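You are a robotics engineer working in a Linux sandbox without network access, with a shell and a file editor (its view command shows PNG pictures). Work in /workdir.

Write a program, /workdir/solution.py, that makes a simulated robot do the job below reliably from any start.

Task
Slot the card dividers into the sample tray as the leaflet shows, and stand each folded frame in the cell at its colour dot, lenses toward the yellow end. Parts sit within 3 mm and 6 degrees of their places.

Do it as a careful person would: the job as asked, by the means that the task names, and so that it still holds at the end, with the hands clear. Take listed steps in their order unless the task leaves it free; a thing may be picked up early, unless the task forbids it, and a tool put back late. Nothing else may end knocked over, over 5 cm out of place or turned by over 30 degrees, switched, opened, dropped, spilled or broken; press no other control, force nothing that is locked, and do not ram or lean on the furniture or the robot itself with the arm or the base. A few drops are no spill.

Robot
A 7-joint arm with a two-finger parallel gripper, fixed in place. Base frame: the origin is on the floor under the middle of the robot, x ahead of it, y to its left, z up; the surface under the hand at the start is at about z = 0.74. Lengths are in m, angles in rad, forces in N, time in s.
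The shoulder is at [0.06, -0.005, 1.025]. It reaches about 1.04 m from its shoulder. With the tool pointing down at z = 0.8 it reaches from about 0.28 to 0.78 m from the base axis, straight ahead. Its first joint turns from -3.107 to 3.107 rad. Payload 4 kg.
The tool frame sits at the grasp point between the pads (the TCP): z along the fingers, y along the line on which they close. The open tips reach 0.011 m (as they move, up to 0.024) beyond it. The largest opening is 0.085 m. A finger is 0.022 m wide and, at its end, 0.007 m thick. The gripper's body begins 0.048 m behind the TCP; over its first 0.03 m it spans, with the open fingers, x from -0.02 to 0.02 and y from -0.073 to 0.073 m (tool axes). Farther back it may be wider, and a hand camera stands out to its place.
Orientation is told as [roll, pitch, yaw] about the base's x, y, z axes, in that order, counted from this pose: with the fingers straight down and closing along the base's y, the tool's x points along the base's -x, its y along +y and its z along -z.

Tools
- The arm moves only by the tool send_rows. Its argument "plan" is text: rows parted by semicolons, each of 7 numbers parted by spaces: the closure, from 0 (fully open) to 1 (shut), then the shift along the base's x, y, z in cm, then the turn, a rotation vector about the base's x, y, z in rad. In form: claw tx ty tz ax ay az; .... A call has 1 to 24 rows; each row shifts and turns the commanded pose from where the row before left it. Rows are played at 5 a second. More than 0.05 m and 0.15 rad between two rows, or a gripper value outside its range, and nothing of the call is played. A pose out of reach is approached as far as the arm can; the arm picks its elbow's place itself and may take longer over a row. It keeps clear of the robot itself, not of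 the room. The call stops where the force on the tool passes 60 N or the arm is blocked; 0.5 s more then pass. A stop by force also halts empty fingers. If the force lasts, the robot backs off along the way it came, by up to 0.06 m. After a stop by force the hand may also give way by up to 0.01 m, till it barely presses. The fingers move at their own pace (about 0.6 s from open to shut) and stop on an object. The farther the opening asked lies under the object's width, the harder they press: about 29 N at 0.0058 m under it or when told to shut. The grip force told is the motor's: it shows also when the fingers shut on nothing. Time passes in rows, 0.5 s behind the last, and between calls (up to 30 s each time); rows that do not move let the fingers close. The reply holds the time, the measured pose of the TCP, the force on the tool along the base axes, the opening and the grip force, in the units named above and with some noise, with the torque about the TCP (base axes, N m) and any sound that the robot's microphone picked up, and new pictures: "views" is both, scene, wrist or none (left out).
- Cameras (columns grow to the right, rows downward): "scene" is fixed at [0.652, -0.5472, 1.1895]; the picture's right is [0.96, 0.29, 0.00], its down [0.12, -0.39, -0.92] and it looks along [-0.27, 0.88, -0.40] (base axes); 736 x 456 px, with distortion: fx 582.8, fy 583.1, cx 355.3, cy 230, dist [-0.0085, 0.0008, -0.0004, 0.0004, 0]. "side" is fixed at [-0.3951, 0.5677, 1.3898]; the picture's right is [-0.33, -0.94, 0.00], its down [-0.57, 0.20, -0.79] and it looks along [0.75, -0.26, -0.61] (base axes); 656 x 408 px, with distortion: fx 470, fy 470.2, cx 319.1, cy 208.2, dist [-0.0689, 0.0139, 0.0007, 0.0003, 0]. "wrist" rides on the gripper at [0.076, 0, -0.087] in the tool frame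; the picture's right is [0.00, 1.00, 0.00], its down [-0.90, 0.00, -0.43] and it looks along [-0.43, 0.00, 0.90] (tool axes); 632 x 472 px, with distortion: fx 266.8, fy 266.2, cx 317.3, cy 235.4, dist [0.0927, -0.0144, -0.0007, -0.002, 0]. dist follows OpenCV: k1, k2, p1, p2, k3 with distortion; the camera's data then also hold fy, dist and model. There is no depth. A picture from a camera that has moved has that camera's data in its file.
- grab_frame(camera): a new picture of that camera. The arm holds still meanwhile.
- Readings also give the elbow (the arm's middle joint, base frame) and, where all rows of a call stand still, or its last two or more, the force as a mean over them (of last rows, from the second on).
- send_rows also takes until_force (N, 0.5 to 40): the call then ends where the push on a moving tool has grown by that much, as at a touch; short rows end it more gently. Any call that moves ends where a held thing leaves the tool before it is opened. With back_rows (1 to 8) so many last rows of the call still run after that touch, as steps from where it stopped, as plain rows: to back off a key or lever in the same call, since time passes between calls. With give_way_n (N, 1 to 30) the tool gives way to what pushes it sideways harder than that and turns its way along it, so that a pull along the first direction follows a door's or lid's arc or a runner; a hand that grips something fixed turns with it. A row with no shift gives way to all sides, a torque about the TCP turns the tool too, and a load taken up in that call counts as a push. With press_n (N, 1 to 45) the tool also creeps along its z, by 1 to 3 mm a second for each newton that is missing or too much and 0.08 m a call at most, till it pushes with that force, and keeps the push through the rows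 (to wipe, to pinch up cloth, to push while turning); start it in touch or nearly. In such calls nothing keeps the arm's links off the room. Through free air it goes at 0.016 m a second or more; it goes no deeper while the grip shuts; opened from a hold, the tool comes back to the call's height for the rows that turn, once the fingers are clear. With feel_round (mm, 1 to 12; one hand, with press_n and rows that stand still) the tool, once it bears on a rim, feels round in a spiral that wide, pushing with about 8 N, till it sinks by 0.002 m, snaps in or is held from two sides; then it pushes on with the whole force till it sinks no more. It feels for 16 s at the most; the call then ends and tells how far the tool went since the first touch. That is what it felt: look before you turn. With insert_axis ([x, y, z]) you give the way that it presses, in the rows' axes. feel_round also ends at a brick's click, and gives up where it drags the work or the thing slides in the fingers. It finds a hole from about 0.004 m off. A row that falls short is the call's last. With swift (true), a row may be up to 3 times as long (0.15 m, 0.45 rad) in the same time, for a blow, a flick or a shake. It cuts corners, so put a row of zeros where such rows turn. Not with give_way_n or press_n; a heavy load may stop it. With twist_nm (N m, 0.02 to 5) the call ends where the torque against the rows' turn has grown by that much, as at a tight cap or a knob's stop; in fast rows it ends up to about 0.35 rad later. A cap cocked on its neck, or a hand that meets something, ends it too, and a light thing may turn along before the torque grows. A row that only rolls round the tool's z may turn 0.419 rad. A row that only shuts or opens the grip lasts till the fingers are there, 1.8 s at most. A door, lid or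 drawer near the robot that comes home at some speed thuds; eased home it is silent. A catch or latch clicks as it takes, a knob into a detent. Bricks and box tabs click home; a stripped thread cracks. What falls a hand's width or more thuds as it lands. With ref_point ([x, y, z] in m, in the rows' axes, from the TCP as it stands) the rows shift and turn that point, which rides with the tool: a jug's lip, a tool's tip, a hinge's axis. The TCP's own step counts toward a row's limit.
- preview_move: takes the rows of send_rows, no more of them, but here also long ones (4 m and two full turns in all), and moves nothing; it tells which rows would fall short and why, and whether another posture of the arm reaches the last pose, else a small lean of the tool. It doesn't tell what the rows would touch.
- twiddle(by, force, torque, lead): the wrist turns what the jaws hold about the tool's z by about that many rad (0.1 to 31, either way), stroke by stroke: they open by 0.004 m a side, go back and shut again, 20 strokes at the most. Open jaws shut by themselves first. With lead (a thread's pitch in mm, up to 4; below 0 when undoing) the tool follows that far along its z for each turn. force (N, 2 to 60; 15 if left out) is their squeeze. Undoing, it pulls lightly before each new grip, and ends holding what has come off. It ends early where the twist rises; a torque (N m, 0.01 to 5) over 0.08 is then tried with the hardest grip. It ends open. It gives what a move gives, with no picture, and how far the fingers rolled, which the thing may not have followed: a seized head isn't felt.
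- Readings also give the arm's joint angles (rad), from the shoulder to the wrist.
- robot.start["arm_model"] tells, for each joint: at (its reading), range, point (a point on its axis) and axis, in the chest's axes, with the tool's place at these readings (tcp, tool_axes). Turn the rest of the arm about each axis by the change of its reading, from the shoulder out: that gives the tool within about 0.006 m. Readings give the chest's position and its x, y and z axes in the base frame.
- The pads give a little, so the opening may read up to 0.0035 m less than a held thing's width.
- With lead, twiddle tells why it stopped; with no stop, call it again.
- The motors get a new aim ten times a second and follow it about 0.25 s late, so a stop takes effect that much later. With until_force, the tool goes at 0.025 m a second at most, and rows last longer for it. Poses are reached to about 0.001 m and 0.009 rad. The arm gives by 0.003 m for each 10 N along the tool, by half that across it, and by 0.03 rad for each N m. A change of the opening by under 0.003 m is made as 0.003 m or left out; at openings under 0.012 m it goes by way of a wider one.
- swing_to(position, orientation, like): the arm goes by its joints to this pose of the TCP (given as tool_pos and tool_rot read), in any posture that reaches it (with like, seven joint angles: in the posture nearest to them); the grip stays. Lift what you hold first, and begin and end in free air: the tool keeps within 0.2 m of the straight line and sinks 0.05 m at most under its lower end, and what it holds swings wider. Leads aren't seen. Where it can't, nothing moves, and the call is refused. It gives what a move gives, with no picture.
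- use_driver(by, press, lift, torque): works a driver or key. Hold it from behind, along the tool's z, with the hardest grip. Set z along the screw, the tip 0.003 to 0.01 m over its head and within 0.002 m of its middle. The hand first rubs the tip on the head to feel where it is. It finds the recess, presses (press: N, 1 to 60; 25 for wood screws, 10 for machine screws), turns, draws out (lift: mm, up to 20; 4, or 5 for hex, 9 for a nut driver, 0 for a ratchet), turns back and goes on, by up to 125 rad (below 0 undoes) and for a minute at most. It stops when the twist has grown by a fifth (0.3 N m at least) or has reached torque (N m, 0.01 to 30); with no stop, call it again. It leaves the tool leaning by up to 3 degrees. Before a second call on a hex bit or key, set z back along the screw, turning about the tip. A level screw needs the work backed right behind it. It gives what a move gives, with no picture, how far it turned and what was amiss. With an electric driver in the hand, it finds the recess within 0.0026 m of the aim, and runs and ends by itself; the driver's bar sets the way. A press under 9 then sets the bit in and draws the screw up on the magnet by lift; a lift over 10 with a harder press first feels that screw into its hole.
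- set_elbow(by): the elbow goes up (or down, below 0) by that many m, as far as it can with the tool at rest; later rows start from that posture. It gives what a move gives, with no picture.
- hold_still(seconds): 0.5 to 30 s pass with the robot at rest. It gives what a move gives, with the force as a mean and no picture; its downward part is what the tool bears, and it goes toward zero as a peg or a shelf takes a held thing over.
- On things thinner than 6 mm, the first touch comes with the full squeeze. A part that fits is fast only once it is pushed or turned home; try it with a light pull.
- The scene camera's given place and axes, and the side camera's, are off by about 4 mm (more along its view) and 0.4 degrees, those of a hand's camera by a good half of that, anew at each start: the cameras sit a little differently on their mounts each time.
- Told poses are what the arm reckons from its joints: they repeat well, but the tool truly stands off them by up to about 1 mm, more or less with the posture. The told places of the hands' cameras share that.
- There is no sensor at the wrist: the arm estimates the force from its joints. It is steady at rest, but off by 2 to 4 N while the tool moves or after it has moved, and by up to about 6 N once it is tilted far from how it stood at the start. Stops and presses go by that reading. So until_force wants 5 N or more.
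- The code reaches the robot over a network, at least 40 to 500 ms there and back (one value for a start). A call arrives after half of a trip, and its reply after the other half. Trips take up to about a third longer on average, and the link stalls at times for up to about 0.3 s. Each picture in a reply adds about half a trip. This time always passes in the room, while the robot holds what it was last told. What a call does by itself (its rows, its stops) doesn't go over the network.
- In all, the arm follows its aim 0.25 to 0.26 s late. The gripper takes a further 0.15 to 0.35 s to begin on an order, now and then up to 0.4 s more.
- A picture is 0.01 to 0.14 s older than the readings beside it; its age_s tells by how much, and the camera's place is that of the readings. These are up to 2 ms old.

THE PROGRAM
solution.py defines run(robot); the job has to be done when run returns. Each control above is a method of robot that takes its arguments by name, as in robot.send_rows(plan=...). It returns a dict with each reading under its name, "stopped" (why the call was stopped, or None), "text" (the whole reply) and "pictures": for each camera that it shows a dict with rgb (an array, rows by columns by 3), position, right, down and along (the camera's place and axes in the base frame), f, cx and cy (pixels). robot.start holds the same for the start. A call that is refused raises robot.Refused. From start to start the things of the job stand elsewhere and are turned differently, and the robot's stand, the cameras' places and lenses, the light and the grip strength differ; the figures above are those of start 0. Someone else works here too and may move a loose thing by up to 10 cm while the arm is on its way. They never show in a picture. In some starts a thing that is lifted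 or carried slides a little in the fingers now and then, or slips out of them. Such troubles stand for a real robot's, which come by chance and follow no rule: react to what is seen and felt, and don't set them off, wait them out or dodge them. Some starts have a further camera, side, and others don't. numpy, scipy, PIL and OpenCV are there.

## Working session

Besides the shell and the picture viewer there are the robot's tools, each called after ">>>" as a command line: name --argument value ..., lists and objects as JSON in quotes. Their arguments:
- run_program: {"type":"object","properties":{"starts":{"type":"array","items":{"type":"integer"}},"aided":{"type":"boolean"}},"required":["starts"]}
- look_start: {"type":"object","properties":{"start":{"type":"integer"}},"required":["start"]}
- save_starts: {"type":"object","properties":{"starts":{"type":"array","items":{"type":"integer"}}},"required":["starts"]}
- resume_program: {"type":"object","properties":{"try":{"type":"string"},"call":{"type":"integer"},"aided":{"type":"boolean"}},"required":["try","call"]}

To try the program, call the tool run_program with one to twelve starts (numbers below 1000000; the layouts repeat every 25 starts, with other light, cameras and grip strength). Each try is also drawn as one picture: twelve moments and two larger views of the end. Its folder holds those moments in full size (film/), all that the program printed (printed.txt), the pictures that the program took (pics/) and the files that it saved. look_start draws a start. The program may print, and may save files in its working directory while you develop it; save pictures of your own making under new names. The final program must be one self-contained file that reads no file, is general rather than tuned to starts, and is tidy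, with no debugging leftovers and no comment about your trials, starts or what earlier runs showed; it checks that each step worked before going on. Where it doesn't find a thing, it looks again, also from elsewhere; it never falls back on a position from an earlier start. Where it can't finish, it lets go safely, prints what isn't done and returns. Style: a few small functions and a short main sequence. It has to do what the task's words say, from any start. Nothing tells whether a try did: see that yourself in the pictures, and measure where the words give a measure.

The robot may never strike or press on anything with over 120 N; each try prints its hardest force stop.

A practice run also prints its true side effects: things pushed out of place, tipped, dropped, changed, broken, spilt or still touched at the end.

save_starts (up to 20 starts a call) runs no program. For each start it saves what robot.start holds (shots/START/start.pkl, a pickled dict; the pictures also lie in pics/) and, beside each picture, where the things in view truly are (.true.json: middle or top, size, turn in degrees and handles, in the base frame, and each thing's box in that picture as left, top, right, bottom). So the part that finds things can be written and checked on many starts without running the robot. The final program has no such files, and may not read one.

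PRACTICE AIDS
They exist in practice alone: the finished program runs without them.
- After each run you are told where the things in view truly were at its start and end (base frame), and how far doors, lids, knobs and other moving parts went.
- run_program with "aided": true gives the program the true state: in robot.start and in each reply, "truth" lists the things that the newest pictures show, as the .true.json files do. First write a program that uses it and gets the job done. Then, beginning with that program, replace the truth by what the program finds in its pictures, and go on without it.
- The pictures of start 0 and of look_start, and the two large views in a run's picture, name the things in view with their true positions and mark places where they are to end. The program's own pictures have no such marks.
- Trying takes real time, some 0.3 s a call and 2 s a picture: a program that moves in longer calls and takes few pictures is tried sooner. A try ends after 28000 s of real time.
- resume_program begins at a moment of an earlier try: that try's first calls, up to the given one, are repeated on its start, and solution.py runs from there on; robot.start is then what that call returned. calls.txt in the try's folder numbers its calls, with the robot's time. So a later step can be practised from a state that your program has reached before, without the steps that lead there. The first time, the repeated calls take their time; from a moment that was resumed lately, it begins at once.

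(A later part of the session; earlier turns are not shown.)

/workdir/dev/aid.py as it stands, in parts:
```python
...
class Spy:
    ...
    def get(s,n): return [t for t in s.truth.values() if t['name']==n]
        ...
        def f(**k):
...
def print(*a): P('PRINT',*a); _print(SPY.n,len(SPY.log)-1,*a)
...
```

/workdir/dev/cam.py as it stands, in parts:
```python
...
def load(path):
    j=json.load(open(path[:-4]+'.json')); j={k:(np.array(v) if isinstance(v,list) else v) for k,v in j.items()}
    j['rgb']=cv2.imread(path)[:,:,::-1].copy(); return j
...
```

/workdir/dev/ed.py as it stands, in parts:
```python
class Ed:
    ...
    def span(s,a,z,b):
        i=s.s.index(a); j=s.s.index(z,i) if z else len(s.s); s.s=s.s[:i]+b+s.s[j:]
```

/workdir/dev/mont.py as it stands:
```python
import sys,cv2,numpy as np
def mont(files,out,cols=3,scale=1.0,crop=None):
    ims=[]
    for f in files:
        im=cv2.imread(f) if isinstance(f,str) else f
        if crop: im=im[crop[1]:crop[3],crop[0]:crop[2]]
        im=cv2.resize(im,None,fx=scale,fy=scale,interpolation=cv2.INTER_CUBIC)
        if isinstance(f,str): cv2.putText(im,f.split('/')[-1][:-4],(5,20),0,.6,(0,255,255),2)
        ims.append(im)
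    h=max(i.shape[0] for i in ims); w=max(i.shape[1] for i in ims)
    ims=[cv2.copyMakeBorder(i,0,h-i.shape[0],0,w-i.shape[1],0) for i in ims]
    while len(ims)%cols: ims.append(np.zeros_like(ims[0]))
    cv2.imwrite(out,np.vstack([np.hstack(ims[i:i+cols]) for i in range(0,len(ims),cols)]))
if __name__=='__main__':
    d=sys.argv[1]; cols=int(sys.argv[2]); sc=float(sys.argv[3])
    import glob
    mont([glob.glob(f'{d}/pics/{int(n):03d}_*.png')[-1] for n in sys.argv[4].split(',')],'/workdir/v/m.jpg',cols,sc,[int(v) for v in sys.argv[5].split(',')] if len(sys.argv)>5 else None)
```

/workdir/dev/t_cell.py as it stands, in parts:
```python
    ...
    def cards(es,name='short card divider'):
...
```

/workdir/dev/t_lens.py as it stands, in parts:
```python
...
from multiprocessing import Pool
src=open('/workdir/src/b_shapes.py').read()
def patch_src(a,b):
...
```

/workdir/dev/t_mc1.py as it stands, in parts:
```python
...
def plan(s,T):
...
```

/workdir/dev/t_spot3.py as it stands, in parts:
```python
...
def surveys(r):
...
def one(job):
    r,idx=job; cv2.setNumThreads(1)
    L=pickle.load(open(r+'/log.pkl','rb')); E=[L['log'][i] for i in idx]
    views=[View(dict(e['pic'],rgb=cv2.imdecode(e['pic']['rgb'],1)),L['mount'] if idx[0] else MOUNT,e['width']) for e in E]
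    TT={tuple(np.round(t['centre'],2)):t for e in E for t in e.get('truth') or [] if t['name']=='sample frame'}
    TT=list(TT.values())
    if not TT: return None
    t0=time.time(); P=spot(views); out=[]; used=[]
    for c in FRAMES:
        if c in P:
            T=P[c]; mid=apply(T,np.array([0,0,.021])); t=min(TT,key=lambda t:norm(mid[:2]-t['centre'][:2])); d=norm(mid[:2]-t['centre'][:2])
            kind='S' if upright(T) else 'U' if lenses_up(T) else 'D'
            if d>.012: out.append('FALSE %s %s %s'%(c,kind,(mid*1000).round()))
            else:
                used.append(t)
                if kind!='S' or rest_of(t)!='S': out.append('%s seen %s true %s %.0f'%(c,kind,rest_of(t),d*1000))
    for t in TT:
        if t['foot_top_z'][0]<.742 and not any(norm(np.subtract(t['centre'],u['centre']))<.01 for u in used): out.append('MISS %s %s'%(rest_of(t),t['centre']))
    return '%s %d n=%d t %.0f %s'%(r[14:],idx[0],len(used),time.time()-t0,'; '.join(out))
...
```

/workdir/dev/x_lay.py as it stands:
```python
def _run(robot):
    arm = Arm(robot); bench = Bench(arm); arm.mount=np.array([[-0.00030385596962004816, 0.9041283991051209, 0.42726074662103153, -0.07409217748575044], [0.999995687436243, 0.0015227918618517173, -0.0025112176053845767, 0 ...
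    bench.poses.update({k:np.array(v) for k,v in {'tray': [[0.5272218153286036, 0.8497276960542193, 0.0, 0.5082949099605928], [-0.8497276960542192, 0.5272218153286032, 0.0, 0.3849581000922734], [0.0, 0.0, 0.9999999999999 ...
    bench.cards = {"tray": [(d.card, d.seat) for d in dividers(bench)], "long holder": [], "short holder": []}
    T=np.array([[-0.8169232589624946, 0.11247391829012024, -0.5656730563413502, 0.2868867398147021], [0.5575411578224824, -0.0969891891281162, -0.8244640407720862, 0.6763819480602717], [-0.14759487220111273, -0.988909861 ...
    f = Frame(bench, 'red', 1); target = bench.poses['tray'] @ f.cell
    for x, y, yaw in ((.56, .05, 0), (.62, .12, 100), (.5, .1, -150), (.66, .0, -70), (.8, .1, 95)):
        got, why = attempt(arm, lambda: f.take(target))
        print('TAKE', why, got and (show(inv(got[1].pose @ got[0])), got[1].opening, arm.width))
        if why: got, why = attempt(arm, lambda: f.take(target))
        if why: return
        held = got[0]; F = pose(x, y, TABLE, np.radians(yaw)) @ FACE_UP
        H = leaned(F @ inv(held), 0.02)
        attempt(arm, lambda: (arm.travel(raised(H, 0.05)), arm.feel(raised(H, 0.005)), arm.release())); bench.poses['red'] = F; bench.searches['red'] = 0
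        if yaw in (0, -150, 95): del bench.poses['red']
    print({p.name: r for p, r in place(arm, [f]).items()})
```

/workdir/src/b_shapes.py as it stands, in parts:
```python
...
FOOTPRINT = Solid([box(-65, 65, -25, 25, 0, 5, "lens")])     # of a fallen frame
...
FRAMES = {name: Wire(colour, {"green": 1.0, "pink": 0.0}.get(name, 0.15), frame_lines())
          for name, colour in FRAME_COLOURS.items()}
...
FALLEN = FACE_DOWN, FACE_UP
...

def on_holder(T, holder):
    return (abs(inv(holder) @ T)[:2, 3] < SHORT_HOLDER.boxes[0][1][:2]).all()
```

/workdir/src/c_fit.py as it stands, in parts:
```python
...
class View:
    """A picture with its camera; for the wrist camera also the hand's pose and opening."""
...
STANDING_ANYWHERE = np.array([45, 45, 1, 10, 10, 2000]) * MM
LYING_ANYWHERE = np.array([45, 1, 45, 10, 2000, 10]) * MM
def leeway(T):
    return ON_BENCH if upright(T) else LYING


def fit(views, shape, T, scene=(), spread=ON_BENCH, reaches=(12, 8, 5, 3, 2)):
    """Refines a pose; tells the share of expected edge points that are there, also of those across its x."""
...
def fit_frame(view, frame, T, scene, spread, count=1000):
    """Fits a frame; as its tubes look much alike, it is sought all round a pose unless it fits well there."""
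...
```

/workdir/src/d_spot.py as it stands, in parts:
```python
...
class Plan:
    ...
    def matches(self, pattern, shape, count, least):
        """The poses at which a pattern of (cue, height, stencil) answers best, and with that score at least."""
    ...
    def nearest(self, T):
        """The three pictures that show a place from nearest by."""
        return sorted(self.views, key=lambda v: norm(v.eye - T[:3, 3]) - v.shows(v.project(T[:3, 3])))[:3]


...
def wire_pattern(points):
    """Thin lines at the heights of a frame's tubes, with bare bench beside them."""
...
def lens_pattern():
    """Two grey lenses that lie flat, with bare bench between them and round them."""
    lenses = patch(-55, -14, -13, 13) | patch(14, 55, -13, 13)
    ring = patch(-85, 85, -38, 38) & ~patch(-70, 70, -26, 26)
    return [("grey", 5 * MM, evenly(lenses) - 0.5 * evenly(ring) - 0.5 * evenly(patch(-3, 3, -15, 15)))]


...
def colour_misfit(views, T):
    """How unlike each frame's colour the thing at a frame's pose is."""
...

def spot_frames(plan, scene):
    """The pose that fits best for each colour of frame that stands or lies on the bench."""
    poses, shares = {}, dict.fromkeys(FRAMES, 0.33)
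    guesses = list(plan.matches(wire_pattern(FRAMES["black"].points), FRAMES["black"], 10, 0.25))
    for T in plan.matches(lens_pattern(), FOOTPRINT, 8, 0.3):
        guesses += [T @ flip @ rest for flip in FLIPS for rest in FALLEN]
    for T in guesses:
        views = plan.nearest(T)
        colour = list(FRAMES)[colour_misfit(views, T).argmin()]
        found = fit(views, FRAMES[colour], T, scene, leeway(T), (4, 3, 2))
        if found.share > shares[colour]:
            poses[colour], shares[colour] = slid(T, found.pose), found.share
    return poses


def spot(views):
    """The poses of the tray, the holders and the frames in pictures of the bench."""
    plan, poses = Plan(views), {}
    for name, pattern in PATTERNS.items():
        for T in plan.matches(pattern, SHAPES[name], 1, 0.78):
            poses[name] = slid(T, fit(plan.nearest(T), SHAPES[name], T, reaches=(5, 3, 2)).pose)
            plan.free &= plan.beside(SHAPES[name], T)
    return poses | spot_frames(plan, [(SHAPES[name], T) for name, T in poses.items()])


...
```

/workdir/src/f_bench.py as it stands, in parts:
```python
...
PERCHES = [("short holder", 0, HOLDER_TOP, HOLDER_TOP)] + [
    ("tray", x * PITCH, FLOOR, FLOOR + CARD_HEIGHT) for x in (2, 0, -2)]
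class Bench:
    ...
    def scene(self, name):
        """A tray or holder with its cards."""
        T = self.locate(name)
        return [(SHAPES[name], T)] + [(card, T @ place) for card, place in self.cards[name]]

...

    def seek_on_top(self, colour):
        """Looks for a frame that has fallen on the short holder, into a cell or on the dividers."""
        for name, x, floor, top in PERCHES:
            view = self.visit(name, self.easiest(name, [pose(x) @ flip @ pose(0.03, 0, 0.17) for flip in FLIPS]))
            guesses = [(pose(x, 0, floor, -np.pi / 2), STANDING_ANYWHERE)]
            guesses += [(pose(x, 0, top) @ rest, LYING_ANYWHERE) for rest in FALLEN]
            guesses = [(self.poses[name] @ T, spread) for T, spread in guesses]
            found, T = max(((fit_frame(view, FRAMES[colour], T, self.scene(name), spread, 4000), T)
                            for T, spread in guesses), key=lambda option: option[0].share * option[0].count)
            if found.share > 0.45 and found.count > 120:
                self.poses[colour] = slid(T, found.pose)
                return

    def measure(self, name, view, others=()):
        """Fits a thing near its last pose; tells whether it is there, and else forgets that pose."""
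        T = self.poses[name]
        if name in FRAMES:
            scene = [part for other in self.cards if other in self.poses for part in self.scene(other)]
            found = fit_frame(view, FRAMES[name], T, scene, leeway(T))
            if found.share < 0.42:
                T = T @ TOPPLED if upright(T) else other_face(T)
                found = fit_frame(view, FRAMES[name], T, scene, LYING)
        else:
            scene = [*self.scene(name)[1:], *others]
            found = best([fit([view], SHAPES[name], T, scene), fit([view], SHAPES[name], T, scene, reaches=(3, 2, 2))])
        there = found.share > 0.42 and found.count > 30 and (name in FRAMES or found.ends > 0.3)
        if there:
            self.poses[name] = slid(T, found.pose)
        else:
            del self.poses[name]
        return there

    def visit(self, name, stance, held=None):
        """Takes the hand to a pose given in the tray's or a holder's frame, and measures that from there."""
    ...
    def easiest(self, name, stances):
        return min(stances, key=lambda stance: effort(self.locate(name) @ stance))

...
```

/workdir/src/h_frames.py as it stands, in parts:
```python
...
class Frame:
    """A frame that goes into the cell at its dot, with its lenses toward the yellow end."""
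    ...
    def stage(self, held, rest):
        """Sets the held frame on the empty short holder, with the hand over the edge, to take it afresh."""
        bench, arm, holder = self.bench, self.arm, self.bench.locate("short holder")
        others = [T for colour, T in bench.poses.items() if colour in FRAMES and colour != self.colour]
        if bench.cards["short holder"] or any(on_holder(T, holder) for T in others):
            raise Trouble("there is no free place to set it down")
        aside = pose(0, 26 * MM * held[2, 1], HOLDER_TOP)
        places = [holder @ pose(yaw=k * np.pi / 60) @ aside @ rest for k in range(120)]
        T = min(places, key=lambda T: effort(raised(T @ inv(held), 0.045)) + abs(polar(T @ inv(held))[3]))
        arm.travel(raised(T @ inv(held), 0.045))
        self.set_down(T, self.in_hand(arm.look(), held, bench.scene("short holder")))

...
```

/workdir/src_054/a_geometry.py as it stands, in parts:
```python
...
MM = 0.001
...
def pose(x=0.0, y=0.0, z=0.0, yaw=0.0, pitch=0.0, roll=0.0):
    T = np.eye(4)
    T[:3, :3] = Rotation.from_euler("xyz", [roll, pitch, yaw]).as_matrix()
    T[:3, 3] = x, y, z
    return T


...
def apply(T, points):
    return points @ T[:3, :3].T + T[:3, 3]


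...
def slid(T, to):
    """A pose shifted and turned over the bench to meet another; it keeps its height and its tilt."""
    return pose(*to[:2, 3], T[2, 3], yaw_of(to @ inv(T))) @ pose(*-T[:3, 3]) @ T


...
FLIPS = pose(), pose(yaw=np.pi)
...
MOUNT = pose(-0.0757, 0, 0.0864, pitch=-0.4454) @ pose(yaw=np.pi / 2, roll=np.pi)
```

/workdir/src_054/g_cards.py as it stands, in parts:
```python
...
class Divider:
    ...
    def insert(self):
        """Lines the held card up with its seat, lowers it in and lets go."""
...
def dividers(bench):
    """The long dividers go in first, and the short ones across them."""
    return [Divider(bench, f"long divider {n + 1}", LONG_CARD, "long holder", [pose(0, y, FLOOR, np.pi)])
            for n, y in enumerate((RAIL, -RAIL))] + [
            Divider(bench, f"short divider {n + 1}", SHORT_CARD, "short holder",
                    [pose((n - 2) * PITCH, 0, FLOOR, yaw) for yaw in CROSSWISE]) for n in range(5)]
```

View /workdir/v/m.jpg

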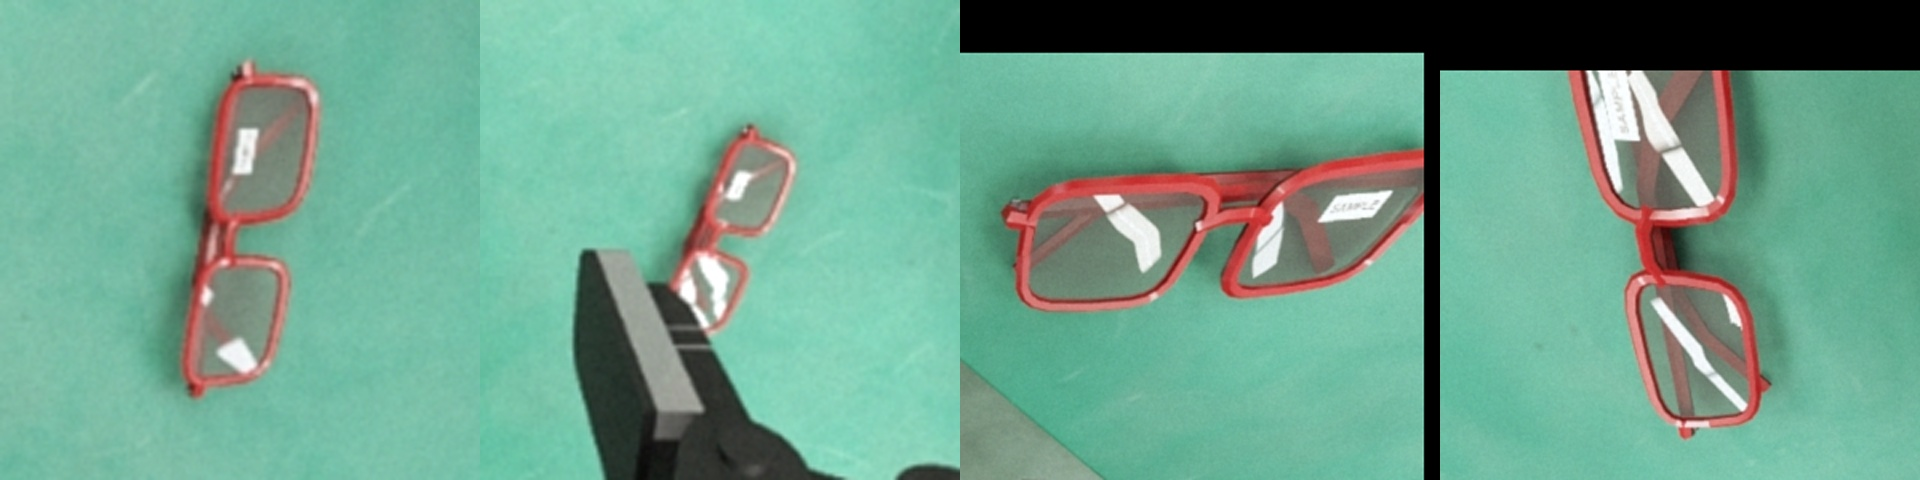

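```bash
cd /workdir && python3 - <<'E'
import sys; sys.path.insert(0,'dev')
from ed import Ed
with Ed('src/b_shapes.py') as r:
    r('''def on_holder(T, holder):''','''def apart(T, others):
    """Tells whether a frame's pose is another place than those of other frames."""
    return all(norm(((T - other) @ pose(z=21 * MM))[:3, 3]) > 18 * MM for other in others)


def on_holder(T, holder):''')
with Ed('src/d_spot.py') as r:
    r.span('def spot_frames','def spot(views)','''def identify(views, T, scene):
    """The share that fits, the colour and the pose of a frame at a guess; the colour is read anew where it fits."""
    for _ in range(2):
        colour = list(FRAMES)[colour_misfit(views, T).argmin()]
        found = fit(views, FRAMES[colour], T, scene, leeway(T), (4, 3, 2))
        T = slid(T, found.pose)
        if found.share < 0.25:
            break
    return found.share, colour, T


def spot_frames(plan, scene):
    """The pose that fits best for each colour of frame that stands or lies on the bench."""
    poses, guesses = {}, list(plan.matches(wire_pattern(FRAMES["black"].points), FRAMES["black"], 10, 0.25))
    for T in plan.matches(lens_pattern(), FOOTPRINT, 8, 0.3):
        guesses += [T @ flip @ rest for flip in FLIPS for rest in FALLEN]
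    for share, colour, T in sorted((identify(plan.nearest(T), T, scene) for T in guesses), key=lambda f: -f[0]):
        if share > 0.33 and apart(T, poses.values()):
            poses.setdefault(colour, T)
    return poses


''')
with Ed('src/f_bench.py') as r:
    r.span('    def seek_on_top','    def measure','''    def other_frames(self, colour):
        return [T for name, T in self.poses.items() if name in FRAMES and name != colour]

    def seek_on_top(self, colour):
        """Looks for a frame that has fallen on the short holder, into a cell or on the dividers."""
        for name, x, floor, top in PERCHES:
            view = self.visit(name, self.easiest(name, [pose(x) @ flip @ pose(0.03, 0, 0.17) for flip in FLIPS]))
            guesses, most = [(pose(x, 0, floor, -np.pi / 2), STANDING_ANYWHERE)], 0
            for guess, spread in guesses + [(pose(x, 0, top) @ rest, LYING_ANYWHERE) for rest in FALLEN]:
                T = self.poses[name] @ guess
                found = fit_frame(view, FRAMES[colour], T, self.scene(name), spread, 4000)
                if found.share > max(0.45, most) and found.count > 120 and apart(found.pose, self.other_frames(colour)):
                    self.poses[colour], most = slid(T, found.pose), found.share
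            if most:
                return

''')
with Ed('src/h_frames.py') as r:
    r('''        others = [T for colour, T in bench.poses.items() if colour in FRAMES and colour != self.colour]
        if bench.cards["short holder"] or any(on_holder(T, holder) for T in others):''','''        if bench.cards["short holder"] or any(on_holder(T, holder) for T in bench.other_frames(self.colour)):''')
E
cd dev && sed -i "s/if kind!='S' or rest_of(t)!='S': out.append('%s seen %s true %s %.0f'%(c,kind,rest_of(t),d\*1000))/if kind!='S' or rest_of(t)!='S': out.append('%s %s%s %.0f @%s'%(c,kind,rest_of(t),d*1000,int(t['centre'][0]*1000)))/" t_spot3.py && (python3 t_spot3.py 061 014 015 016 017 019 020 > /tmp/spot3a.txt 2>&1; python3 t_spot3.py 055 053 049 048 > /tmp/spot3b.txt 2>&1; echo done)
```

```text
Still running in the background as job /tmp/bash_jobs.1000/39be56327c86 (pid 15479).
```

```bash
cat /tmp/spot3a.txt | cut -c1-220
```

```text
74
014_start15 0 n=6 t 33 black DD 4 @638; brown DD 4 @829; blue DD 4 @640; pink DD 4 @705; green DD 2 @563
014_start15 13 n=5 t 31 black DD 1 @638; brown DD 1 @829; blue DD 2 @640; pink DD 1 @705; MISS D [0.563, 0.087, 0.747]
014_start15 23 n=5 t 28 black DD 1 @638; brown DD 1 @829; blue DD 2 @640; pink DD 1 @705; MISS D [0.563, 0.087, 0.747]
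014_start15 31 n=6 t 32 black DD 1 @638; brown DD 1 @829; blue DD 2 @640; pink DD 2 @705; green DD 1 @563
014_start15 39 n=4 t 28 black DD 2 @638; blue DD 2 @640; green DD 1 @563; MISS D [0.829, 0.11, 0.747]; MISS D [0.705, 0.361, 0.747]
015_start15 0 n=6 t 34 black DD 3 @638; brown DD 4 @829; blue DD 4 @640; pink DD 4 @705; green DD 2 @563
016_start15 0 n=6 t 36 black DD 3 @638; brown DD 4 @829; blue DD 4 @640; pink DD 4 @705; green DD 2 @563
016_start15 39 n=3 t 31 black DD 1 @526; blue DD 2 @600; pink DD 1 @712
016_start15 53 n=2 t 29 blue DD 2 @600; pink DD 1 @712
016_start15 61 n=2 t 30 blue DD 2 @600; pink DD 2 @712
016_start15 69 n=2 t 27 blue DD 2 @600; pink DD 1 @712
016_start15 85 n=1 t 27 pink DD 2 @713; MISS U [0.321, 0.679, 0.758]
016_start15 93 n=1 t 27 FALSE black S [ 714. -344.  761.]; pink DD 2 @713; MISS U [0.321, 0.679, 0.758]
016_start15 101 n=1 t 24 FALSE black S [ 751. -286.  761.]; pink DD 2 @713; MISS U [0.321, 0.679, 0.758]
016_start15 113 n=1 t 27 pink DD 2 @713; MISS U [0.321, 0.679, 0.758]
016_start15 121 n=1 t 27 pink DD 2 @713; MISS U [0.321, 0.679, 0.758]
016_start15 129 n=1 t 24 FALSE black U [ 812. -266.  756.]; pink DD 2 @713; MISS U [0.321, 0.679, 0.758]
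016_start15 138 n=1 t 25 pink DD 1 @713; MISS U [0.321, 0.679, 0.758]
016_start15 146 n=1 t 27 pink DD 2 @713; MISS U [0.321, 0.679, 0.758]
016_start15 154 n=1 t 23 pink DD 2 @713; MISS U [0.321, 0.679, 0.758]
016_start15 167 n=1 t 24 pink DD 1 @713; MISS U [0.321, 0.679, 0.758]
016_start15 175 n=1 t 26 pink DD 1 @713; MISS U [0.321, 0.679, 0.758]
016_start15 183 n=1 t 22 pink DD 1 @713; MISS U [0.321, 0.679, 0.758]
016_start15 195 n=1 t 24 pink DD 1 @713; MISS U [0.321, 0.679, 0.758]
016_start15 203 n=1 t 25 pink DD 1 @713; MISS U [0.321, 0.679, 0.758]
016_start15 211 n=1 t 23 pink DD 1 @713; MISS U [0.321, 0.679, 0.758]
016_start15 229 n=1 t 25 pink DD 1 @715; MISS U [0.321, 0.679, 0.758]
016_start15 242 n=1 t 25 pink DD 1 @716; MISS U [0.321, 0.679, 0.758]
016_start15 250 n=1 t 29 pink DD 2 @716; MISS U [0.321, 0.679, 0.758]
016_start15 258 n=1 t 24 FALSE black S [ 754. -287.  761.]; pink DD 2 @716; MISS U [0.321, 0.679, 0.758]
017_start15 0 n=5 t 32 black DD 3 @638; brown DD 3 @829; blue DD 4 @640; pink DD 4 @705; MISS D [0.563, 0.087, 0.747]
017_start15 34 n=1 t 25 pink DD 1 @640; MISS D [0.593, -0.049, 0.747]; MISS D [0.556, 0.092, 0.747]
017_start15 44 n=3 t 29 black UD 3 @640; blue DD 2 @593; pink DD 2 @705; MISS D [0.556, 0.092, 0.747]
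017_start15 52 n=4 t 31 black DD 1 @640; blue DD 2 @593; pink DD 1 @705; green DD 1 @556
017_start15 63 n=2 t 30 black DD 1 @640; blue DD 2 @593; MISS D [0.705, 0.36, 0.747]
019_start15 0 n=6 t 34 black DD 3 @638; brown DD 4 @829; blue DD 3 @640; pink DD 4 @705; green DD 2 @563
019_start15 32 n=3 t 31 blue DD 2 @640; pink DD 2 @705; green DD 2 @563
019_start15 40 n=3 t 33 blue DD 2 @640; pink DD 2 @705; green DD 1 @563
019_start15 48 n=3 t 29 FALSE black S [ 777. -308.  761.]; blue DD 3 @640; pink DD 3 @705; green DD 1 @563
019_start15 76 n=1 t 30 pink DD 1 @708
019_start15 84 n=1 t 28 pink DD 1 @708
019_start15 92 n=1 t 26 pink DD 2 @708
019_start15 101 n=1 t 27 pink DD 1 @708
019_start15 109 n=1 t 30 FALSE black S [ 682. -358.  761.]; pink DD 1 @708
019_start15 117 n=1 t 25 pink DD 2 @708
020_start17 0 n=6 t 29 
020_start18 0 n=6 t 27 
020_start22 0 n=6 t 28 
020_start23 0 n=6 t 29 
020_start23 58 n=5 t 27 
020_start23 66 n=5 t 27 FALSE black S [ 721. -249.  761.]
020_start23 75 n=5 t 27 
020_start23 83 n=5 t 27 FALSE black S [ 721. -250.  761.]
020_start23 113 n=0 t 25 FALSE black S [-179.  652.  761.]
020_start23 122 n=0 t 26 
020_start24 0 n=6 t 28 
020_start25 0 n=6 t 29 
020_start31 0 n=5 t 29 MISS S [0.915, 0.128, 0.761]
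020_start31 95 n=0 t 23 
020_start31 103 n=0 t 26 FALSE black S [ 724. -391.  761.]
020_start31 111 n=0 t 22 FALSE black S [ 881. -245.  761.]
020_start31 120 n=0 t 23 
020_start31 128 n=0 t 27 FALSE black S [ 764. -403.  761.]
020_start31 136 n=0 t 25 
020_start32 0 n=6 t 30 
020_start32 75 n=1 t 28 green DD 1 @507
020_start32 87 n=0 t 26 
020_start32 95 n=0 t 27 FALSE black U [-240.  619.  756.]
020_start32 103 n=0 t 25 
020_start32 112 n=0 t 28 
020_start32 120 n=0 t 28 FALSE black D [-225.  596.  747.]
061_start326 2 n=1 t 27 red UU 0 @559
061_start326 14 n=1 t 27 red UU 1 @501
061_start326 26 n=1 t 24 red UU 1 @799
```

```bash
cut -c1-200 /tmp/spot3b.txt; cd /workdir/dev && cat > t_false.py <<'E'
from t_spot3 import *
import lib
REC=[]
_f=lib.fit
def spy(views,shape,T,*a,**k):
    f=_f(views,shape,T,*a,**k); REC.append((shape,f)); return f
lib.fit=spy
def one(job):
    r,idx=job; cv2.setNumThreads(1); REC.clear()
    L=pickle.load(open(r+'/log.pkl','rb')); E=[L['log'][i] for i in idx]
    views=[View(dict(e['pic'],rgb=cv2.imdecode(e['pic']['rgb'],1)),L['mount'] if idx[0] else MOUNT,e['width']) for e in E]
    TT=[t for e in E for t in e.get('truth') or [] if t['name']=='sample frame']
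    P=spot(views); out=r[14:]+' %d:'%idx[0]
    for c in FRAMES:
        if c in P:
            f=max((f for s,f in REC if s is FRAMES[c] and norm((f.pose-P[c])[:2,3])<1e-6),key=lambda f:f.share)
            mid=apply(P[c],np.array([0,0,.021])); d=min(norm(mid[:2]-t['centre'][:2]) for t in TT)
            out+=' %s%s %.2f/%.2f/%d'%('FALSE ' if d>.012 else '',c,f.share,f.ends,f.count)
    return out
if __name__=='__main__':
    want={'016_start15':(0,93,101,129,258),'019_start15':(48,109),'020_start23':(0,66,113),'020_start31':(0,103,111,128),'020_start32':(75,95,120),'017_start15':(44,52),'014_start15':(39,),'055_start320':(0,),'055_start323':(0,),'055_start327':(0,),'055_start329':(0,)}
    J=[j for r in want for j in surveys('/workdir/runs/'+r) if j[1][0] in want[r]]
    for o in Pool(2).imap(one,J): print(o,flush=True)
E
timeout 560 python3 t_false.py
```

```text
33
048_start226 0 n=6 t 28 
048_start231 0 n=6 t 28 
048_start233 0 n=6 t 27 
048_start237 0 n=6 t 28 
049_start235 0 n=6 t 28 
049_start239 0 n=6 t 28 
049_start241 0 n=6 t 29 
049_start244 0 n=6 t 29 
053_start244 0 n=6 t 30 
053_start260 0 n=6 t 30 
053_start262 0 n=6 t 30 
053_start269 0 n=6 t 29 
053_start269 66 n=2 t 25 
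053_start273 0 n=6 t 27 
055_start320 0 n=6 t 27 
055_start320 63 n=2 t 27 
055_start321 0 n=6 t 28 
055_start322 0 n=6 t 28 
055_start323 0 n=6 t 30 
055_start324 0 n=6 t 29 
055_start325 0 n=6 t 29 
055_start326 0 n=6 t 28 
055_start326 79 n=0 t 27 
055_start326 88 n=0 t 27 
055_start326 98 n=0 t 27 
055_start326 107 n=0 t 27 
055_start326 116 n=0 t 27 
055_start326 126 n=0 t 26 
055_start327 0 n=6 t 29 
055_start328 0 n=6 t 30 
055_start329 0 n=6 t 28 
055_start330 0 n=6 t 29 
055_start331 0 n=6 t 22 
016_start15 0: black 0.78/0.88/580 red 0.84/0.79/929 brown 0.66/0.75/770 blue 0.81/0.90/1110 pink 0.60/0.62/643 green 0.63/0.65/612
016_start15 93: FALSE black 0.35/0.07/198 pink 0.61/0.69/470
016_start15 101: FALSE black 0.37/0.16/209 pink 0.58/0.65/537
016_start15 129: FALSE black 0.39/0.21/148 pink 0.58/0.61/623
016_start15 258: FALSE black 0.38/0.12/209 pink 0.57/0.62/539
019_start15 48: FALSE black 0.36/0.08/193 blue 0.88/0.92/1297 pink 0.61/0.66/476 green 0.70/0.67/1030
019_start15 109: FALSE black 0.44/0.09/235 pink 0.63/0.72/763
020_start23 0: black 0.72/0.66/580 red 0.75/0.69/774 brown 0.69/0.52/784 blue 0.60/0.61/784 pink 0.62/0.53/838 green 0.64/0.65/737
020_start23 66: FALSE black 0.38/0.09/201 red 0.82/0.68/785 brown 0.80/0.72/680 blue 0.74/0.85/734 pink 0.75/0.72/730 green 0.59/0.54/695
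020_start23 113: FALSE black 0.35/0.27/184
020_start31 0: black 0.81/0.91/882 red 0.89/0.71/1008 blue 0.89/0.81/1025 pink 0.74/0.68/999 green 0.57/0.63/708
020_start31 103: FALSE black 0.53/0.20/264
020_start31 111: FALSE black 0.40/0.08/199
020_start31 128: FALSE black 0.40/0.08/200
020_start32 75: green 0.71/0.71/1016
020_start32 95: FALSE black 0.36/0.12/25
020_start32 120: FALSE black 0.49/0.39/46
017_start15 44: black 0.62/0.56/197 blue 0.84/0.89/836 pink 0.61/0.63/566
017_start15 52: black 0.76/0.90/260 blue 0.86/0.88/823 pink 0.64/0.71/501 green 0.74/0.74/864
014_start15 39: black 0.72/0.88/483 red 0.86/0.78/1148 blue 0.88/0.91/1278 green 0.67/0.70/981
055_start320 0: black 0.87/0.88/838 red 0.92/0.76/1110 brown 0.79/0.63/584 blue 0.79/0.77/799 pink 0.69/0.59/773 green 0.80/0.82/951
055_start323 0: black 0.82/0.93/986 red 0.89/0.88/934 brown 0.81/0.69/903 blue 0.84/0.74/1108 pink 0.81/0.73/984 green 0.73/0.78/831
055_start327 0: black 0.74/0.74/567 red 0.92/0.90/812 brown 0.87/0.80/935 blue 0.90/0.77/1092 pink 0.80/0.78/1070 green 0.79/0.88/1002
055_start329 0: black 0.81/0.94/755 red 0.83/0.66/1028 brown 0.79/0.68/792 blue 0.82/0.81/943 pink 0.63/0.62/777 green 0.61/0.56/706
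```

```bash
cd /workdir && python3 - <<'E'
import sys; sys.path.insert(0,'dev')
from ed import Ed
with Ed('src/d_spot.py') as r:
    r('''"""The share that fits, the colour and the pose of a frame at a guess; the colour is read anew where it fits."""''','''"""How well a frame fits near a guess, its colour and its pose; the colour is read anew where it fits."""''')
    r('return found.share, colour, T','return min(found.share, found.ends), colour, T')
s=open('dev/x_lay.py').read()
s=s.replace("    f = Frame(bench, 'red', 1);","    bench.poses.update({c: bench.poses['tray'] @ Frame(bench, c, i).cell for i, c in enumerate(FRAMES) if c != 'red'})\n    f = Frame(bench, 'red', 1);")
s=s.replace("((.56, .05, 0), (.62, .12, 100), (.5, .1, -150), (.66, .0, -70), (.8, .1, 95))","((.66, .0, -70), (.8, .1, 95))")
s=s.replace("    print({p.name","    bench.seek_on_top('red'); print('on top', 'red' in bench.poses)\n    print({p.name")
open('dev/x_lay.py','w').write(s)
E
python3 dev/build.py src/z_main.py dev/aid.py dev/x_lay.py
```

```text
(no output)
```

>>> resume_program --try "056_start326" --call 405 --aided true

```text
start 326: the program ran to its end; ended at 1521 s after 233 calls; force stops 0; side effects: none; picture: runs/062_start326/film.png
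truly, at the start (base frame, m): sample tray middle [0.499, 0.384, 0.75], turned -58.0 degrees; long card divider middle [0.298, 0.269, 0.758], turned -39.0 degrees; long card divider middle [0.322, 0.299, 0.758], turned -39.0 degrees; short card divider middle [0.215, 0.669, 0.758], turned 79.0 degrees; short card divider middle [0.25, 0.662, 0.758], turned 79.0 degrees; short card divider middle [0.285, 0.655, 0.758], turned 79.0 degrees; short card divider middle [0.32, 0.648, 0.758], turned 79.0 degrees; short card divider middle [0.356, 0.64, 0.758], turned 79.0 degrees; sample frame middle [0.713, 0.211, 0.761], turned -137.0 degrees; sample frame middle [0.533, 0.103, 0.761], turned 53.0 degrees; sample frame middle [0.823, 0.147, 0.761], turned 117.0 degrees; sample frame middle [0.767, 0.07, 0.761], turned -29.0 degrees; sample frame middle [0.687, 0.271, 0.761], turned 34.0 degrees; sample frame middle [0.619, 0.075, 0.761], turned -130.0 degrees; left temple middle [0.519, 0.109, 0.766], turned to 8.0 degrees (shut 8.0, open 90.0); right temple middle [0.531, 0.109, 0.766], turned to 0.0 degrees (shut 0.0, open 90.0)
truly, at the end (base frame, m): sample tray middle [0.5, 0.384, 0.75], turned -58.0 degrees; long card divider middle [0.57, 0.424, 0.758], turned -58.0 degrees; long card divider middle [0.444, 0.346, 0.758], turned -58.0 degrees; short card divider middle [0.559, 0.301, 0.758], turned 32.0 degrees; short card divider middle [0.533, 0.342, 0.758], turned 32.0 degrees; short card divider middle [0.506, 0.385, 0.758], turned 32.0 degrees; short card divider middle [0.481, 0.427, 0.758], turned 32.0 degrees; short card divider middle [0.455, 0.469, 0.758], turned 32.0 degrees; sample frame middle [0.437, 0.497, 0.765], turned -148.0 degrees;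 sample frame middle [0.431, 0.421, 0.795], turned -99.0 degrees; sample frame middle [0.491, 0.413, 0.765], turned -148.0 degrees; sample frame middle [0.516, 0.371, 0.765], turned -148.0 degrees; sample frame middle [0.542, 0.328, 0.765], turned -148.0 degrees; sample frame middle [0.569, 0.285, 0.765], turned -146.0 degrees; right temple middle [0.433, 0.417, 0.787], turned to 1.1 degrees (shut 0.0, open 90.0); left temple middle [0.432, 0.425, 0.78], turned to 8.0 degrees (shut 8.0, open 90.0)
truly, parts that move: left temple turns from 8 (shut) to 90 (open) degrees: 8 at the start, 8 to 9 on the way, 8 at the end; right temple turns from 0 (shut) to 90 (open) degrees: 0 at the start, 0 to 1.3 on the way, 1.1 at the end; right temple turns from 0 (shut) to 90 (open) degrees: 1.1 at the start, 1.1 to 1.1 on the way, 1.1 at the end; right temple turns from 0 (shut) to 90 (open) degrees: 0 at the start, 0 to 0 on the way, 0 at the end; right temple turns from 0 (shut) to 90 (open) degrees: 0 at the start, 0 to 0 on the way, 0 at the end
10 1 TAKE None (array([-3.17, -1.24, -4.65, -0.28,  4.8 , -2.18]), 0.063, 0.056)
26 3 TAKE None (array([-0.22, -2.25,  1.75, -0.53,  0.22, -3.77]), 0.053, 0.0428)
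41 7 on top False
58 15 SEARCH take/locate 5 ['red']
69 17 STAGE red frame
100 27 SEARCH take/locate 4 []
103 28 TROUBLE take/locate/visit/travel the arm did not get there
123 37 SEARCH take/locate 4 []
151 49 SEARCH take/locate 4 []
179 61 SEARCH take/locate 4 []
189 65 TROUBLE take it did not show where it was
210 74 SEARCH take/locate 4 []
220 78 TROUBLE take/locate the red frame was not found
224 79 TROUBLE take/locate the red frame was not found
227 80 TROUBLE take/locate the red frame was not found
230 81 TROUBLE take/locate the red frame was not found
233 82 {'red frame': 'the red frame was not found'}
TILTED sample frame [0.431, 0.421, 0.795] -99.0 106 [0.778, 0.812]
again ['red frame', 'red frame', 'red frame', 'red frame', 'red frame'] dots False pics 83 calls 233 time 1520.2
```

```bash
cd /workdir && sed -n '/STAGE/,$p' runs/062_start326/log.txt | grep -v "visit tray\|visit shold" | cut -c1-260 | head -90
```

```text
69 17 PRINT STAGE red frame
73 18 stage/in_hand red 0.72 0.73 246 d [ 0.02  0.11  0.09 -0.67  0.17  0.06] true -2.3 1.8 -0.9 yaw -0.4 tilt 1
78 18 stage/set_down/feel z 33.0 F [-3.1, -0.4, -1.2] w 56.4 stopped in row 9: the force on the tool changed by as much as was asked; the commanded pose now lies on the ro 
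83 19 take red 0.12 0.17 26 d [61.37 -4.33 -0.03  0.11  0.22 11.55] true -45.5 -3.7 67.9 yaw 82.9 tilt 74
83 19 take red 0.12 0.15 39 d [ 48.4   -0.9  -32.83  -0.2   17.12   0.91] true -41.3 62.7 33.8 yaw 1.2 tilt 74
100 27 SPOT {'tray': [507, 384, 740, 0, 0, -58], 'long holder': [309, 283, 740, 0, 0, -39], 'short holder': [286, 653, 740, 0, 0, -101], 'tin': [128, 498, 740, 0, 0, -138]}
100 27 PRINT SEARCH take/locate 4 []
102 28 take/locate red 0.52 0.25 25 d [-88.55 132.87   1.36  -0.01  -0.4  119.86] true 37.5 82.2 -10.6 yaw -76.4 tilt 0
102 28 take/locate red 0.22 0.29 43 d [100.03   1.63 -98.23   0.13  17.65  -0.27] true 41.3 -17.2 -48.7 yaw 0.7 tilt 0
102 28 take/locate red 0.35 0.08 38 d [ 174.33    0.03  121.85  179.66  -73.34 -179.06] true 88.3 8.3 23.1 yaw 6.7 tilt 0
103 28 take/locate/visit/travel z 169.9 F [-0.8, 0.6, -0.5] w 61.2 stopped in row 14: the held thing left the tool; the commanded pose is now the measured one 
103 28 PRINT TROUBLE take/locate/visit/travel the arm did not get there
106 29 is_home/is_home red 0.09 0.23 42 d [-2.97  2.97  0.17  0.01  0.01 -4.35] true -0.8 46.8 -0.2 yaw 4.5 tilt 0
106 29 HOME red frame False
106 29 MOVE red frame
123 37 SPOT {'tray': [507, 384, 740, 0, 0, -58], 'long holder': [309, 283, 740, 0, 0, 140], 'short holder': [286, 654, 740, 0, 0, -101], 'tin': [129, 498, 740, 0, 0, -138]}
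123 37 PRINT SEARCH take/locate 4 []
125 38 take/locate red 0.16 0.03 54 d [78.73 51.51 -0.5  -0.78  0.45 89.55] true 70.7 258.0 -4.4 yaw -46.1 tilt 0
125 38 take/locate red 0.15 0.08 70 d [  50.5     0.69   30.11 -178.63   89.84 -179.17] true 187.2 -15.6 74.3 yaw -0.5 tilt 0
125 38 take/locate red 0.15 0.04 50 d [ -3.7   -0.34 -10.96   0.04   0.33   0.01] true 128.9 8.2 211.6 yaw -8.0 tilt 0
127 39 take/locate red 0.61 0.55 253 d [  -0.92 -132.14    0.2     0.38   -1.29    0.69] true -0.6 1.5 -0.2 yaw -0.6 tilt 0
127 39 take/locate red 0.24 0.23 66 d [-124.69    0.17   45.68   -0.53  -37.6    -0.28] true -20.4 -34.6 -17.3 yaw -0.7 tilt 0
127 39 take/locate red 0.49 0.34 101 d [-170.35    0.53  -36.59   -0.36   42.      0.84] true -5.0 33.1 12.8 yaw -6.7 tilt 106
130 40 take/locate red 0.60 0.45 341 d [ -3.04 -33.19  -0.1    0.32  -0.69  -0.3 ] true 2.8 0.4 0.1 yaw 0.5 tilt 0
130 40 take/locate red 0.40 0.46 159 d [ -84.7     1.73   86.03  179.62   40.16 -179.03] true 1.4 -2.7 22.5 yaw 0.7 tilt 106
130 40 take/locate red 0.67 0.68 163 d [-85.15   0.25 -39.69  -0.4   41.04  -0.1 ] true 2.6 19.7 21.5 yaw -6.0 tilt 106
133 41 take red 0.37 0.38 102 d [-1.47 -2.86 -6.88  0.21  3.08  0.71] true 2.2 13.0 26.5 yaw -8.7 tilt 106
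133 41 take red 0.16 0.13 80 d [ 0.5   0.02  3.66  0.12  1.11 -0.05] true -1.3 -0.6 15.8 yaw 0.1 tilt 106
151 49 SPOT {'tray': [507, 384, 740, 0, 0, -58], 'long holder': [309, 283, 740, 0, 0, -39], 'short holder': [286, 654, 740, 0, 0, -101], 'tin': [129, 498, 740, 0, 0, -138]}
151 49 PRINT SEARCH take/locate 4 []
153 50 take/locate red 0.16 0.03 51 d [78.51 55.1  -0.52 -0.2  -0.34 90.04] true 69.1 257.1 -8.0 yaw -46.6 tilt 0
153 50 take/locate red 0.15 0.08 71 d [50.61  0.3  11.99 -0.27 89.53 -0.49] true 169.9 -15.6 72.1 yaw -0.2 tilt 0
153 50 take/locate red 0.14 0.04 48 d [ -1.65  -0.23 -10.88   0.18  -0.2   -0.01] true 128.7 8.7 210.3 yaw -8.2 tilt 0
155 51 take/locate red 0.47 0.50 205 d [  0.61 -32.76  -0.82  -1.29  -0.98   0.22] true -0.5 0.6 0.8 yaw -0.0 tilt 0
155 51 take/locate red 0.42 0.64 36 d [-212.52    0.02   98.9    -0.03   45.42   -1.16] true 53.0 0.2 7.8 yaw 12.8 tilt 106
155 51 take/locate red 0.47 0.42 98 d [-168.8    -1.2   -36.77   -0.4    41.07   -1.22] true -7.3 35.0 10.8 yaw -5.1 tilt 106
158 52 take/locate red 0.61 0.45 351 d [ -3.47 -33.02  -0.48   0.72   0.31  -0.28] true 3.1 0.2 0.5 yaw 0.5 tilt 0
158 52 take/locate red 0.49 0.41 18 d [-161.7     0.6    73.37    0.47   26.31   -0.85] true 49.0 -35.0 -32.2 yaw -1.0 tilt 0
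158 52 take/locate red 0.68 0.70 165 d [-85.23   0.77 -39.86  -0.27  41.09   0.06] true 2.5 19.2 21.8 yaw -6.1 tilt 106
161 53 take red 0.38 0.35 106 d [-1.44 -2.82 -6.65 -0.5   3.24  1.08] true 2.0 12.7 26.7 yaw -9.1 tilt 106
161 53 take red 0.16 0.12 76 d [ 0.49 -0.07  3.81  0.28  1.17 -0.03] true -1.2 -0.4 16.0 yaw 0.0 tilt 106
179 61 SPOT {'tray': [507, 384, 740, 0, 0, -58], 'long holder': [309, 283, 740, 0, 0, 140], 'short holder': [286, 654, 740, 0, 0, -101], 'tin': [128, 498, 740, 0, 0, -138]}
179 61 PRINT SEARCH take/locate 4 []
181 62 take/locate red 0.16 0.03 51 d [78.24 53.47 -0.63  0.38  0.86 89.54] true 69.1 257.1 -9.0 yaw -46.1 tilt 0
181 62 take/locate red 0.16 0.08 72 d [50.58  0.02 11.93  1.88 89.4   2.5 ] true 169.8 -16.5 72.0 yaw 0.6 tilt 0
181 62 take/locate red 0.16 0.03 40 d [ 129.42   -0.54   49.51 -175.63  -89.95  175.82] true 150.2 8.3 2.4 yaw 7.7 tilt 0
183 63 take/locate red 0.65 0.46 268 d [  -1.25 -131.88    0.16    0.5    -1.3     0.51] true -0.5 1.2 -0.2 yaw -0.5 tilt 0
183 63 take/locate red 0.30 0.20 80 d [-172.49   -0.71   60.59    0.23  -28.41   -0.88] true 5.5 0.2 3.4 yaw 0.7 tilt 106
183 63 take/locate red 0.50 0.42 106 d [-170.1     1.18  -36.66   -0.31   41.37   -0.27] true -5.9 32.5 12.5 yaw -5.8 tilt 106
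186 64 take/locate red 0.58 0.45 331 d [ -3.17 -33.09  -0.44   0.61  -0.51  -0.24] true 3.0 0.3 0.4 yaw 0.4 tilt 0
186 64 take/locate red 0.40 0.51 51 d [-138.4    -1.59   40.06 -179.91   41.9  -179.94] true 7.4 -33.0 16.8 yaw 0.1 tilt 0
186 64 take/locate red 0.71 0.72 171 d [-85.19   0.74 -39.89  -0.7   41.09   0.33] true 2.6 19.0 21.9 yaw -6.3 tilt 106
189 65 take red 0.37 0.35 103 d [-1.32 -1.75 -7.61  0.42  3.25  1.2 ] true 1.9 12.0 27.4 yaw -9.2 tilt 106
189 65 take red 0.17 0.15 85 d [ 0.41 -0.21  3.73  0.13  1.12  0.  ] true -1.2 -0.4 16.0 yaw 0.0 tilt 106
189 65 PRINT TROUBLE take it did not show where it was
193 66 is_home/is_home red 0.11 0.50 44 d [-13.86 -15.3    0.05  -0.1    0.16  -7.22] true 19.7 -32.7 -0.1 yaw 7.4 tilt 0
193 66 HOME red frame False
193 66 MOVE red frame
210 74 SPOT {'tray': [507, 384, 740, 0, 0, -58], 'long holder': [309, 283, 740, 0, 0, 140], 'short holder': [286, 654, 740, 0, 0, 78], 'tin': [128, 498, 740, 0, 0, -138]}
210 74 PRINT SEARCH take/locate 4 []
212 75 take/locate red 0.16 0.03 50 d [78.16 57.04  0.3   0.04 -0.84 90.34] true 68.5 256.5 -10.5 yaw -46.9 tilt 0
212 75 take/locate red 0.16 0.08 72 d [49.99  0.52 12.06 -4.83 89.58 -3.3 ] true 170.1 -18.0 72.4 yaw 1.5 tilt 0
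212 75 take/locate red 0.17 0.04 44 d [130.14   0.27  -3.19  -3.28 -89.82   3.74] true 203.2 7.5 4.3 yaw 7.9 tilt 0
214 76 take/locate red 0.40 0.51 174 d [  0.79 -31.93   0.06  -0.46  -0.09   0.01] true -0.7 -0.0 -0.1 yaw 0.1 tilt 0
214 76 take/locate red 0.21 0.17 68 d [-107.7     1.17   54.51    0.1   -30.45    0.95] true -38.2 -35.4 -17.7 yaw 0.2 tilt 0
214 76 take/locate red 0.49 0.44 106 d [-168.77   -1.25  -36.65   -0.33   40.86   -1.2 ] true -7.1 35.0 10.8 yaw -5.1 tilt 106
217 77 take/locate red 0.59 0.45 337 d [ -3.75 -32.89  -1.1    0.92   1.29  -0.23] true 3.5 0.1 1.2 yaw 0.4 tilt 0
217 77 take/locate red 0.41 0.49 51 d [-138.35   -1.12   39.9   179.69   41.72 -179.7 ] true 7.3 -33.6 16.4 yaw -0.3 tilt 0
217 77 take/locate red 0.69 0.71 167 d [-85.27   0.67 -39.86  -0.57  41.08   0.38] true 2.7 19.1 21.9 yaw -6.3 tilt 106
220 78 take red 0.36 0.44 99 d [ 0.23 -1.99 -3.68 -1.18 -1.1   1.76] true 2.5 11.6 23.7 yaw -9.7 tilt 106
220 78 take red 0.15 0.13 72 d [ 0.12 -0.45  2.55  0.06  3.26 -0.2 ] true -1.6 -0.1 17.2 yaw 0.2 tilt 106
220 78 PRINT TROUBLE take/locate the red frame was not found
224 79 is_home/is_home red 0.11 0.22 50 d [13.71  6.37  0.16 -0.04  0.01  7.92] true -7.8 44.8 -0.1 yaw -7.7 tilt 0
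224 79 HOME red frame False
224 79 MOVE red frame
224 79 PRINT TROUBLE take/locate the red frame was not found
227 80 is_home/is_home red 0.11 0.25 49 d [14.67  6.21  0.24 -0.05  0.02  4.57] true -11.2 44.5 -0.2 yaw -4.4 tilt 0
227 80 HOME red frame False
227 80 MOVE red frame
227 80 PRINT TROUBLE take/locate the red frame was not found
230 81 is_home/is_home red 0.12 0.09 49 d [ 8.84 20.39  0.08 -0.11 -0.15 -0.43] true -9.4 29.5 0.0 yaw 0.6 tilt 0
230 81 HOME red frame False
230 81 MOVE red frame
230 81 PRINT TROUBLE take/locate the red frame was not found
233 82 is_home/is_home red 0.11 0.23 51 d [13.99  6.43  0.34  0.02 -0.09  7.57] true -8.2 44.7 -0.3 yaw -7.4 tilt 0
233 82 HOME red frame False
233 82 PRINT {'red frame': 'the red frame was not found'}
```

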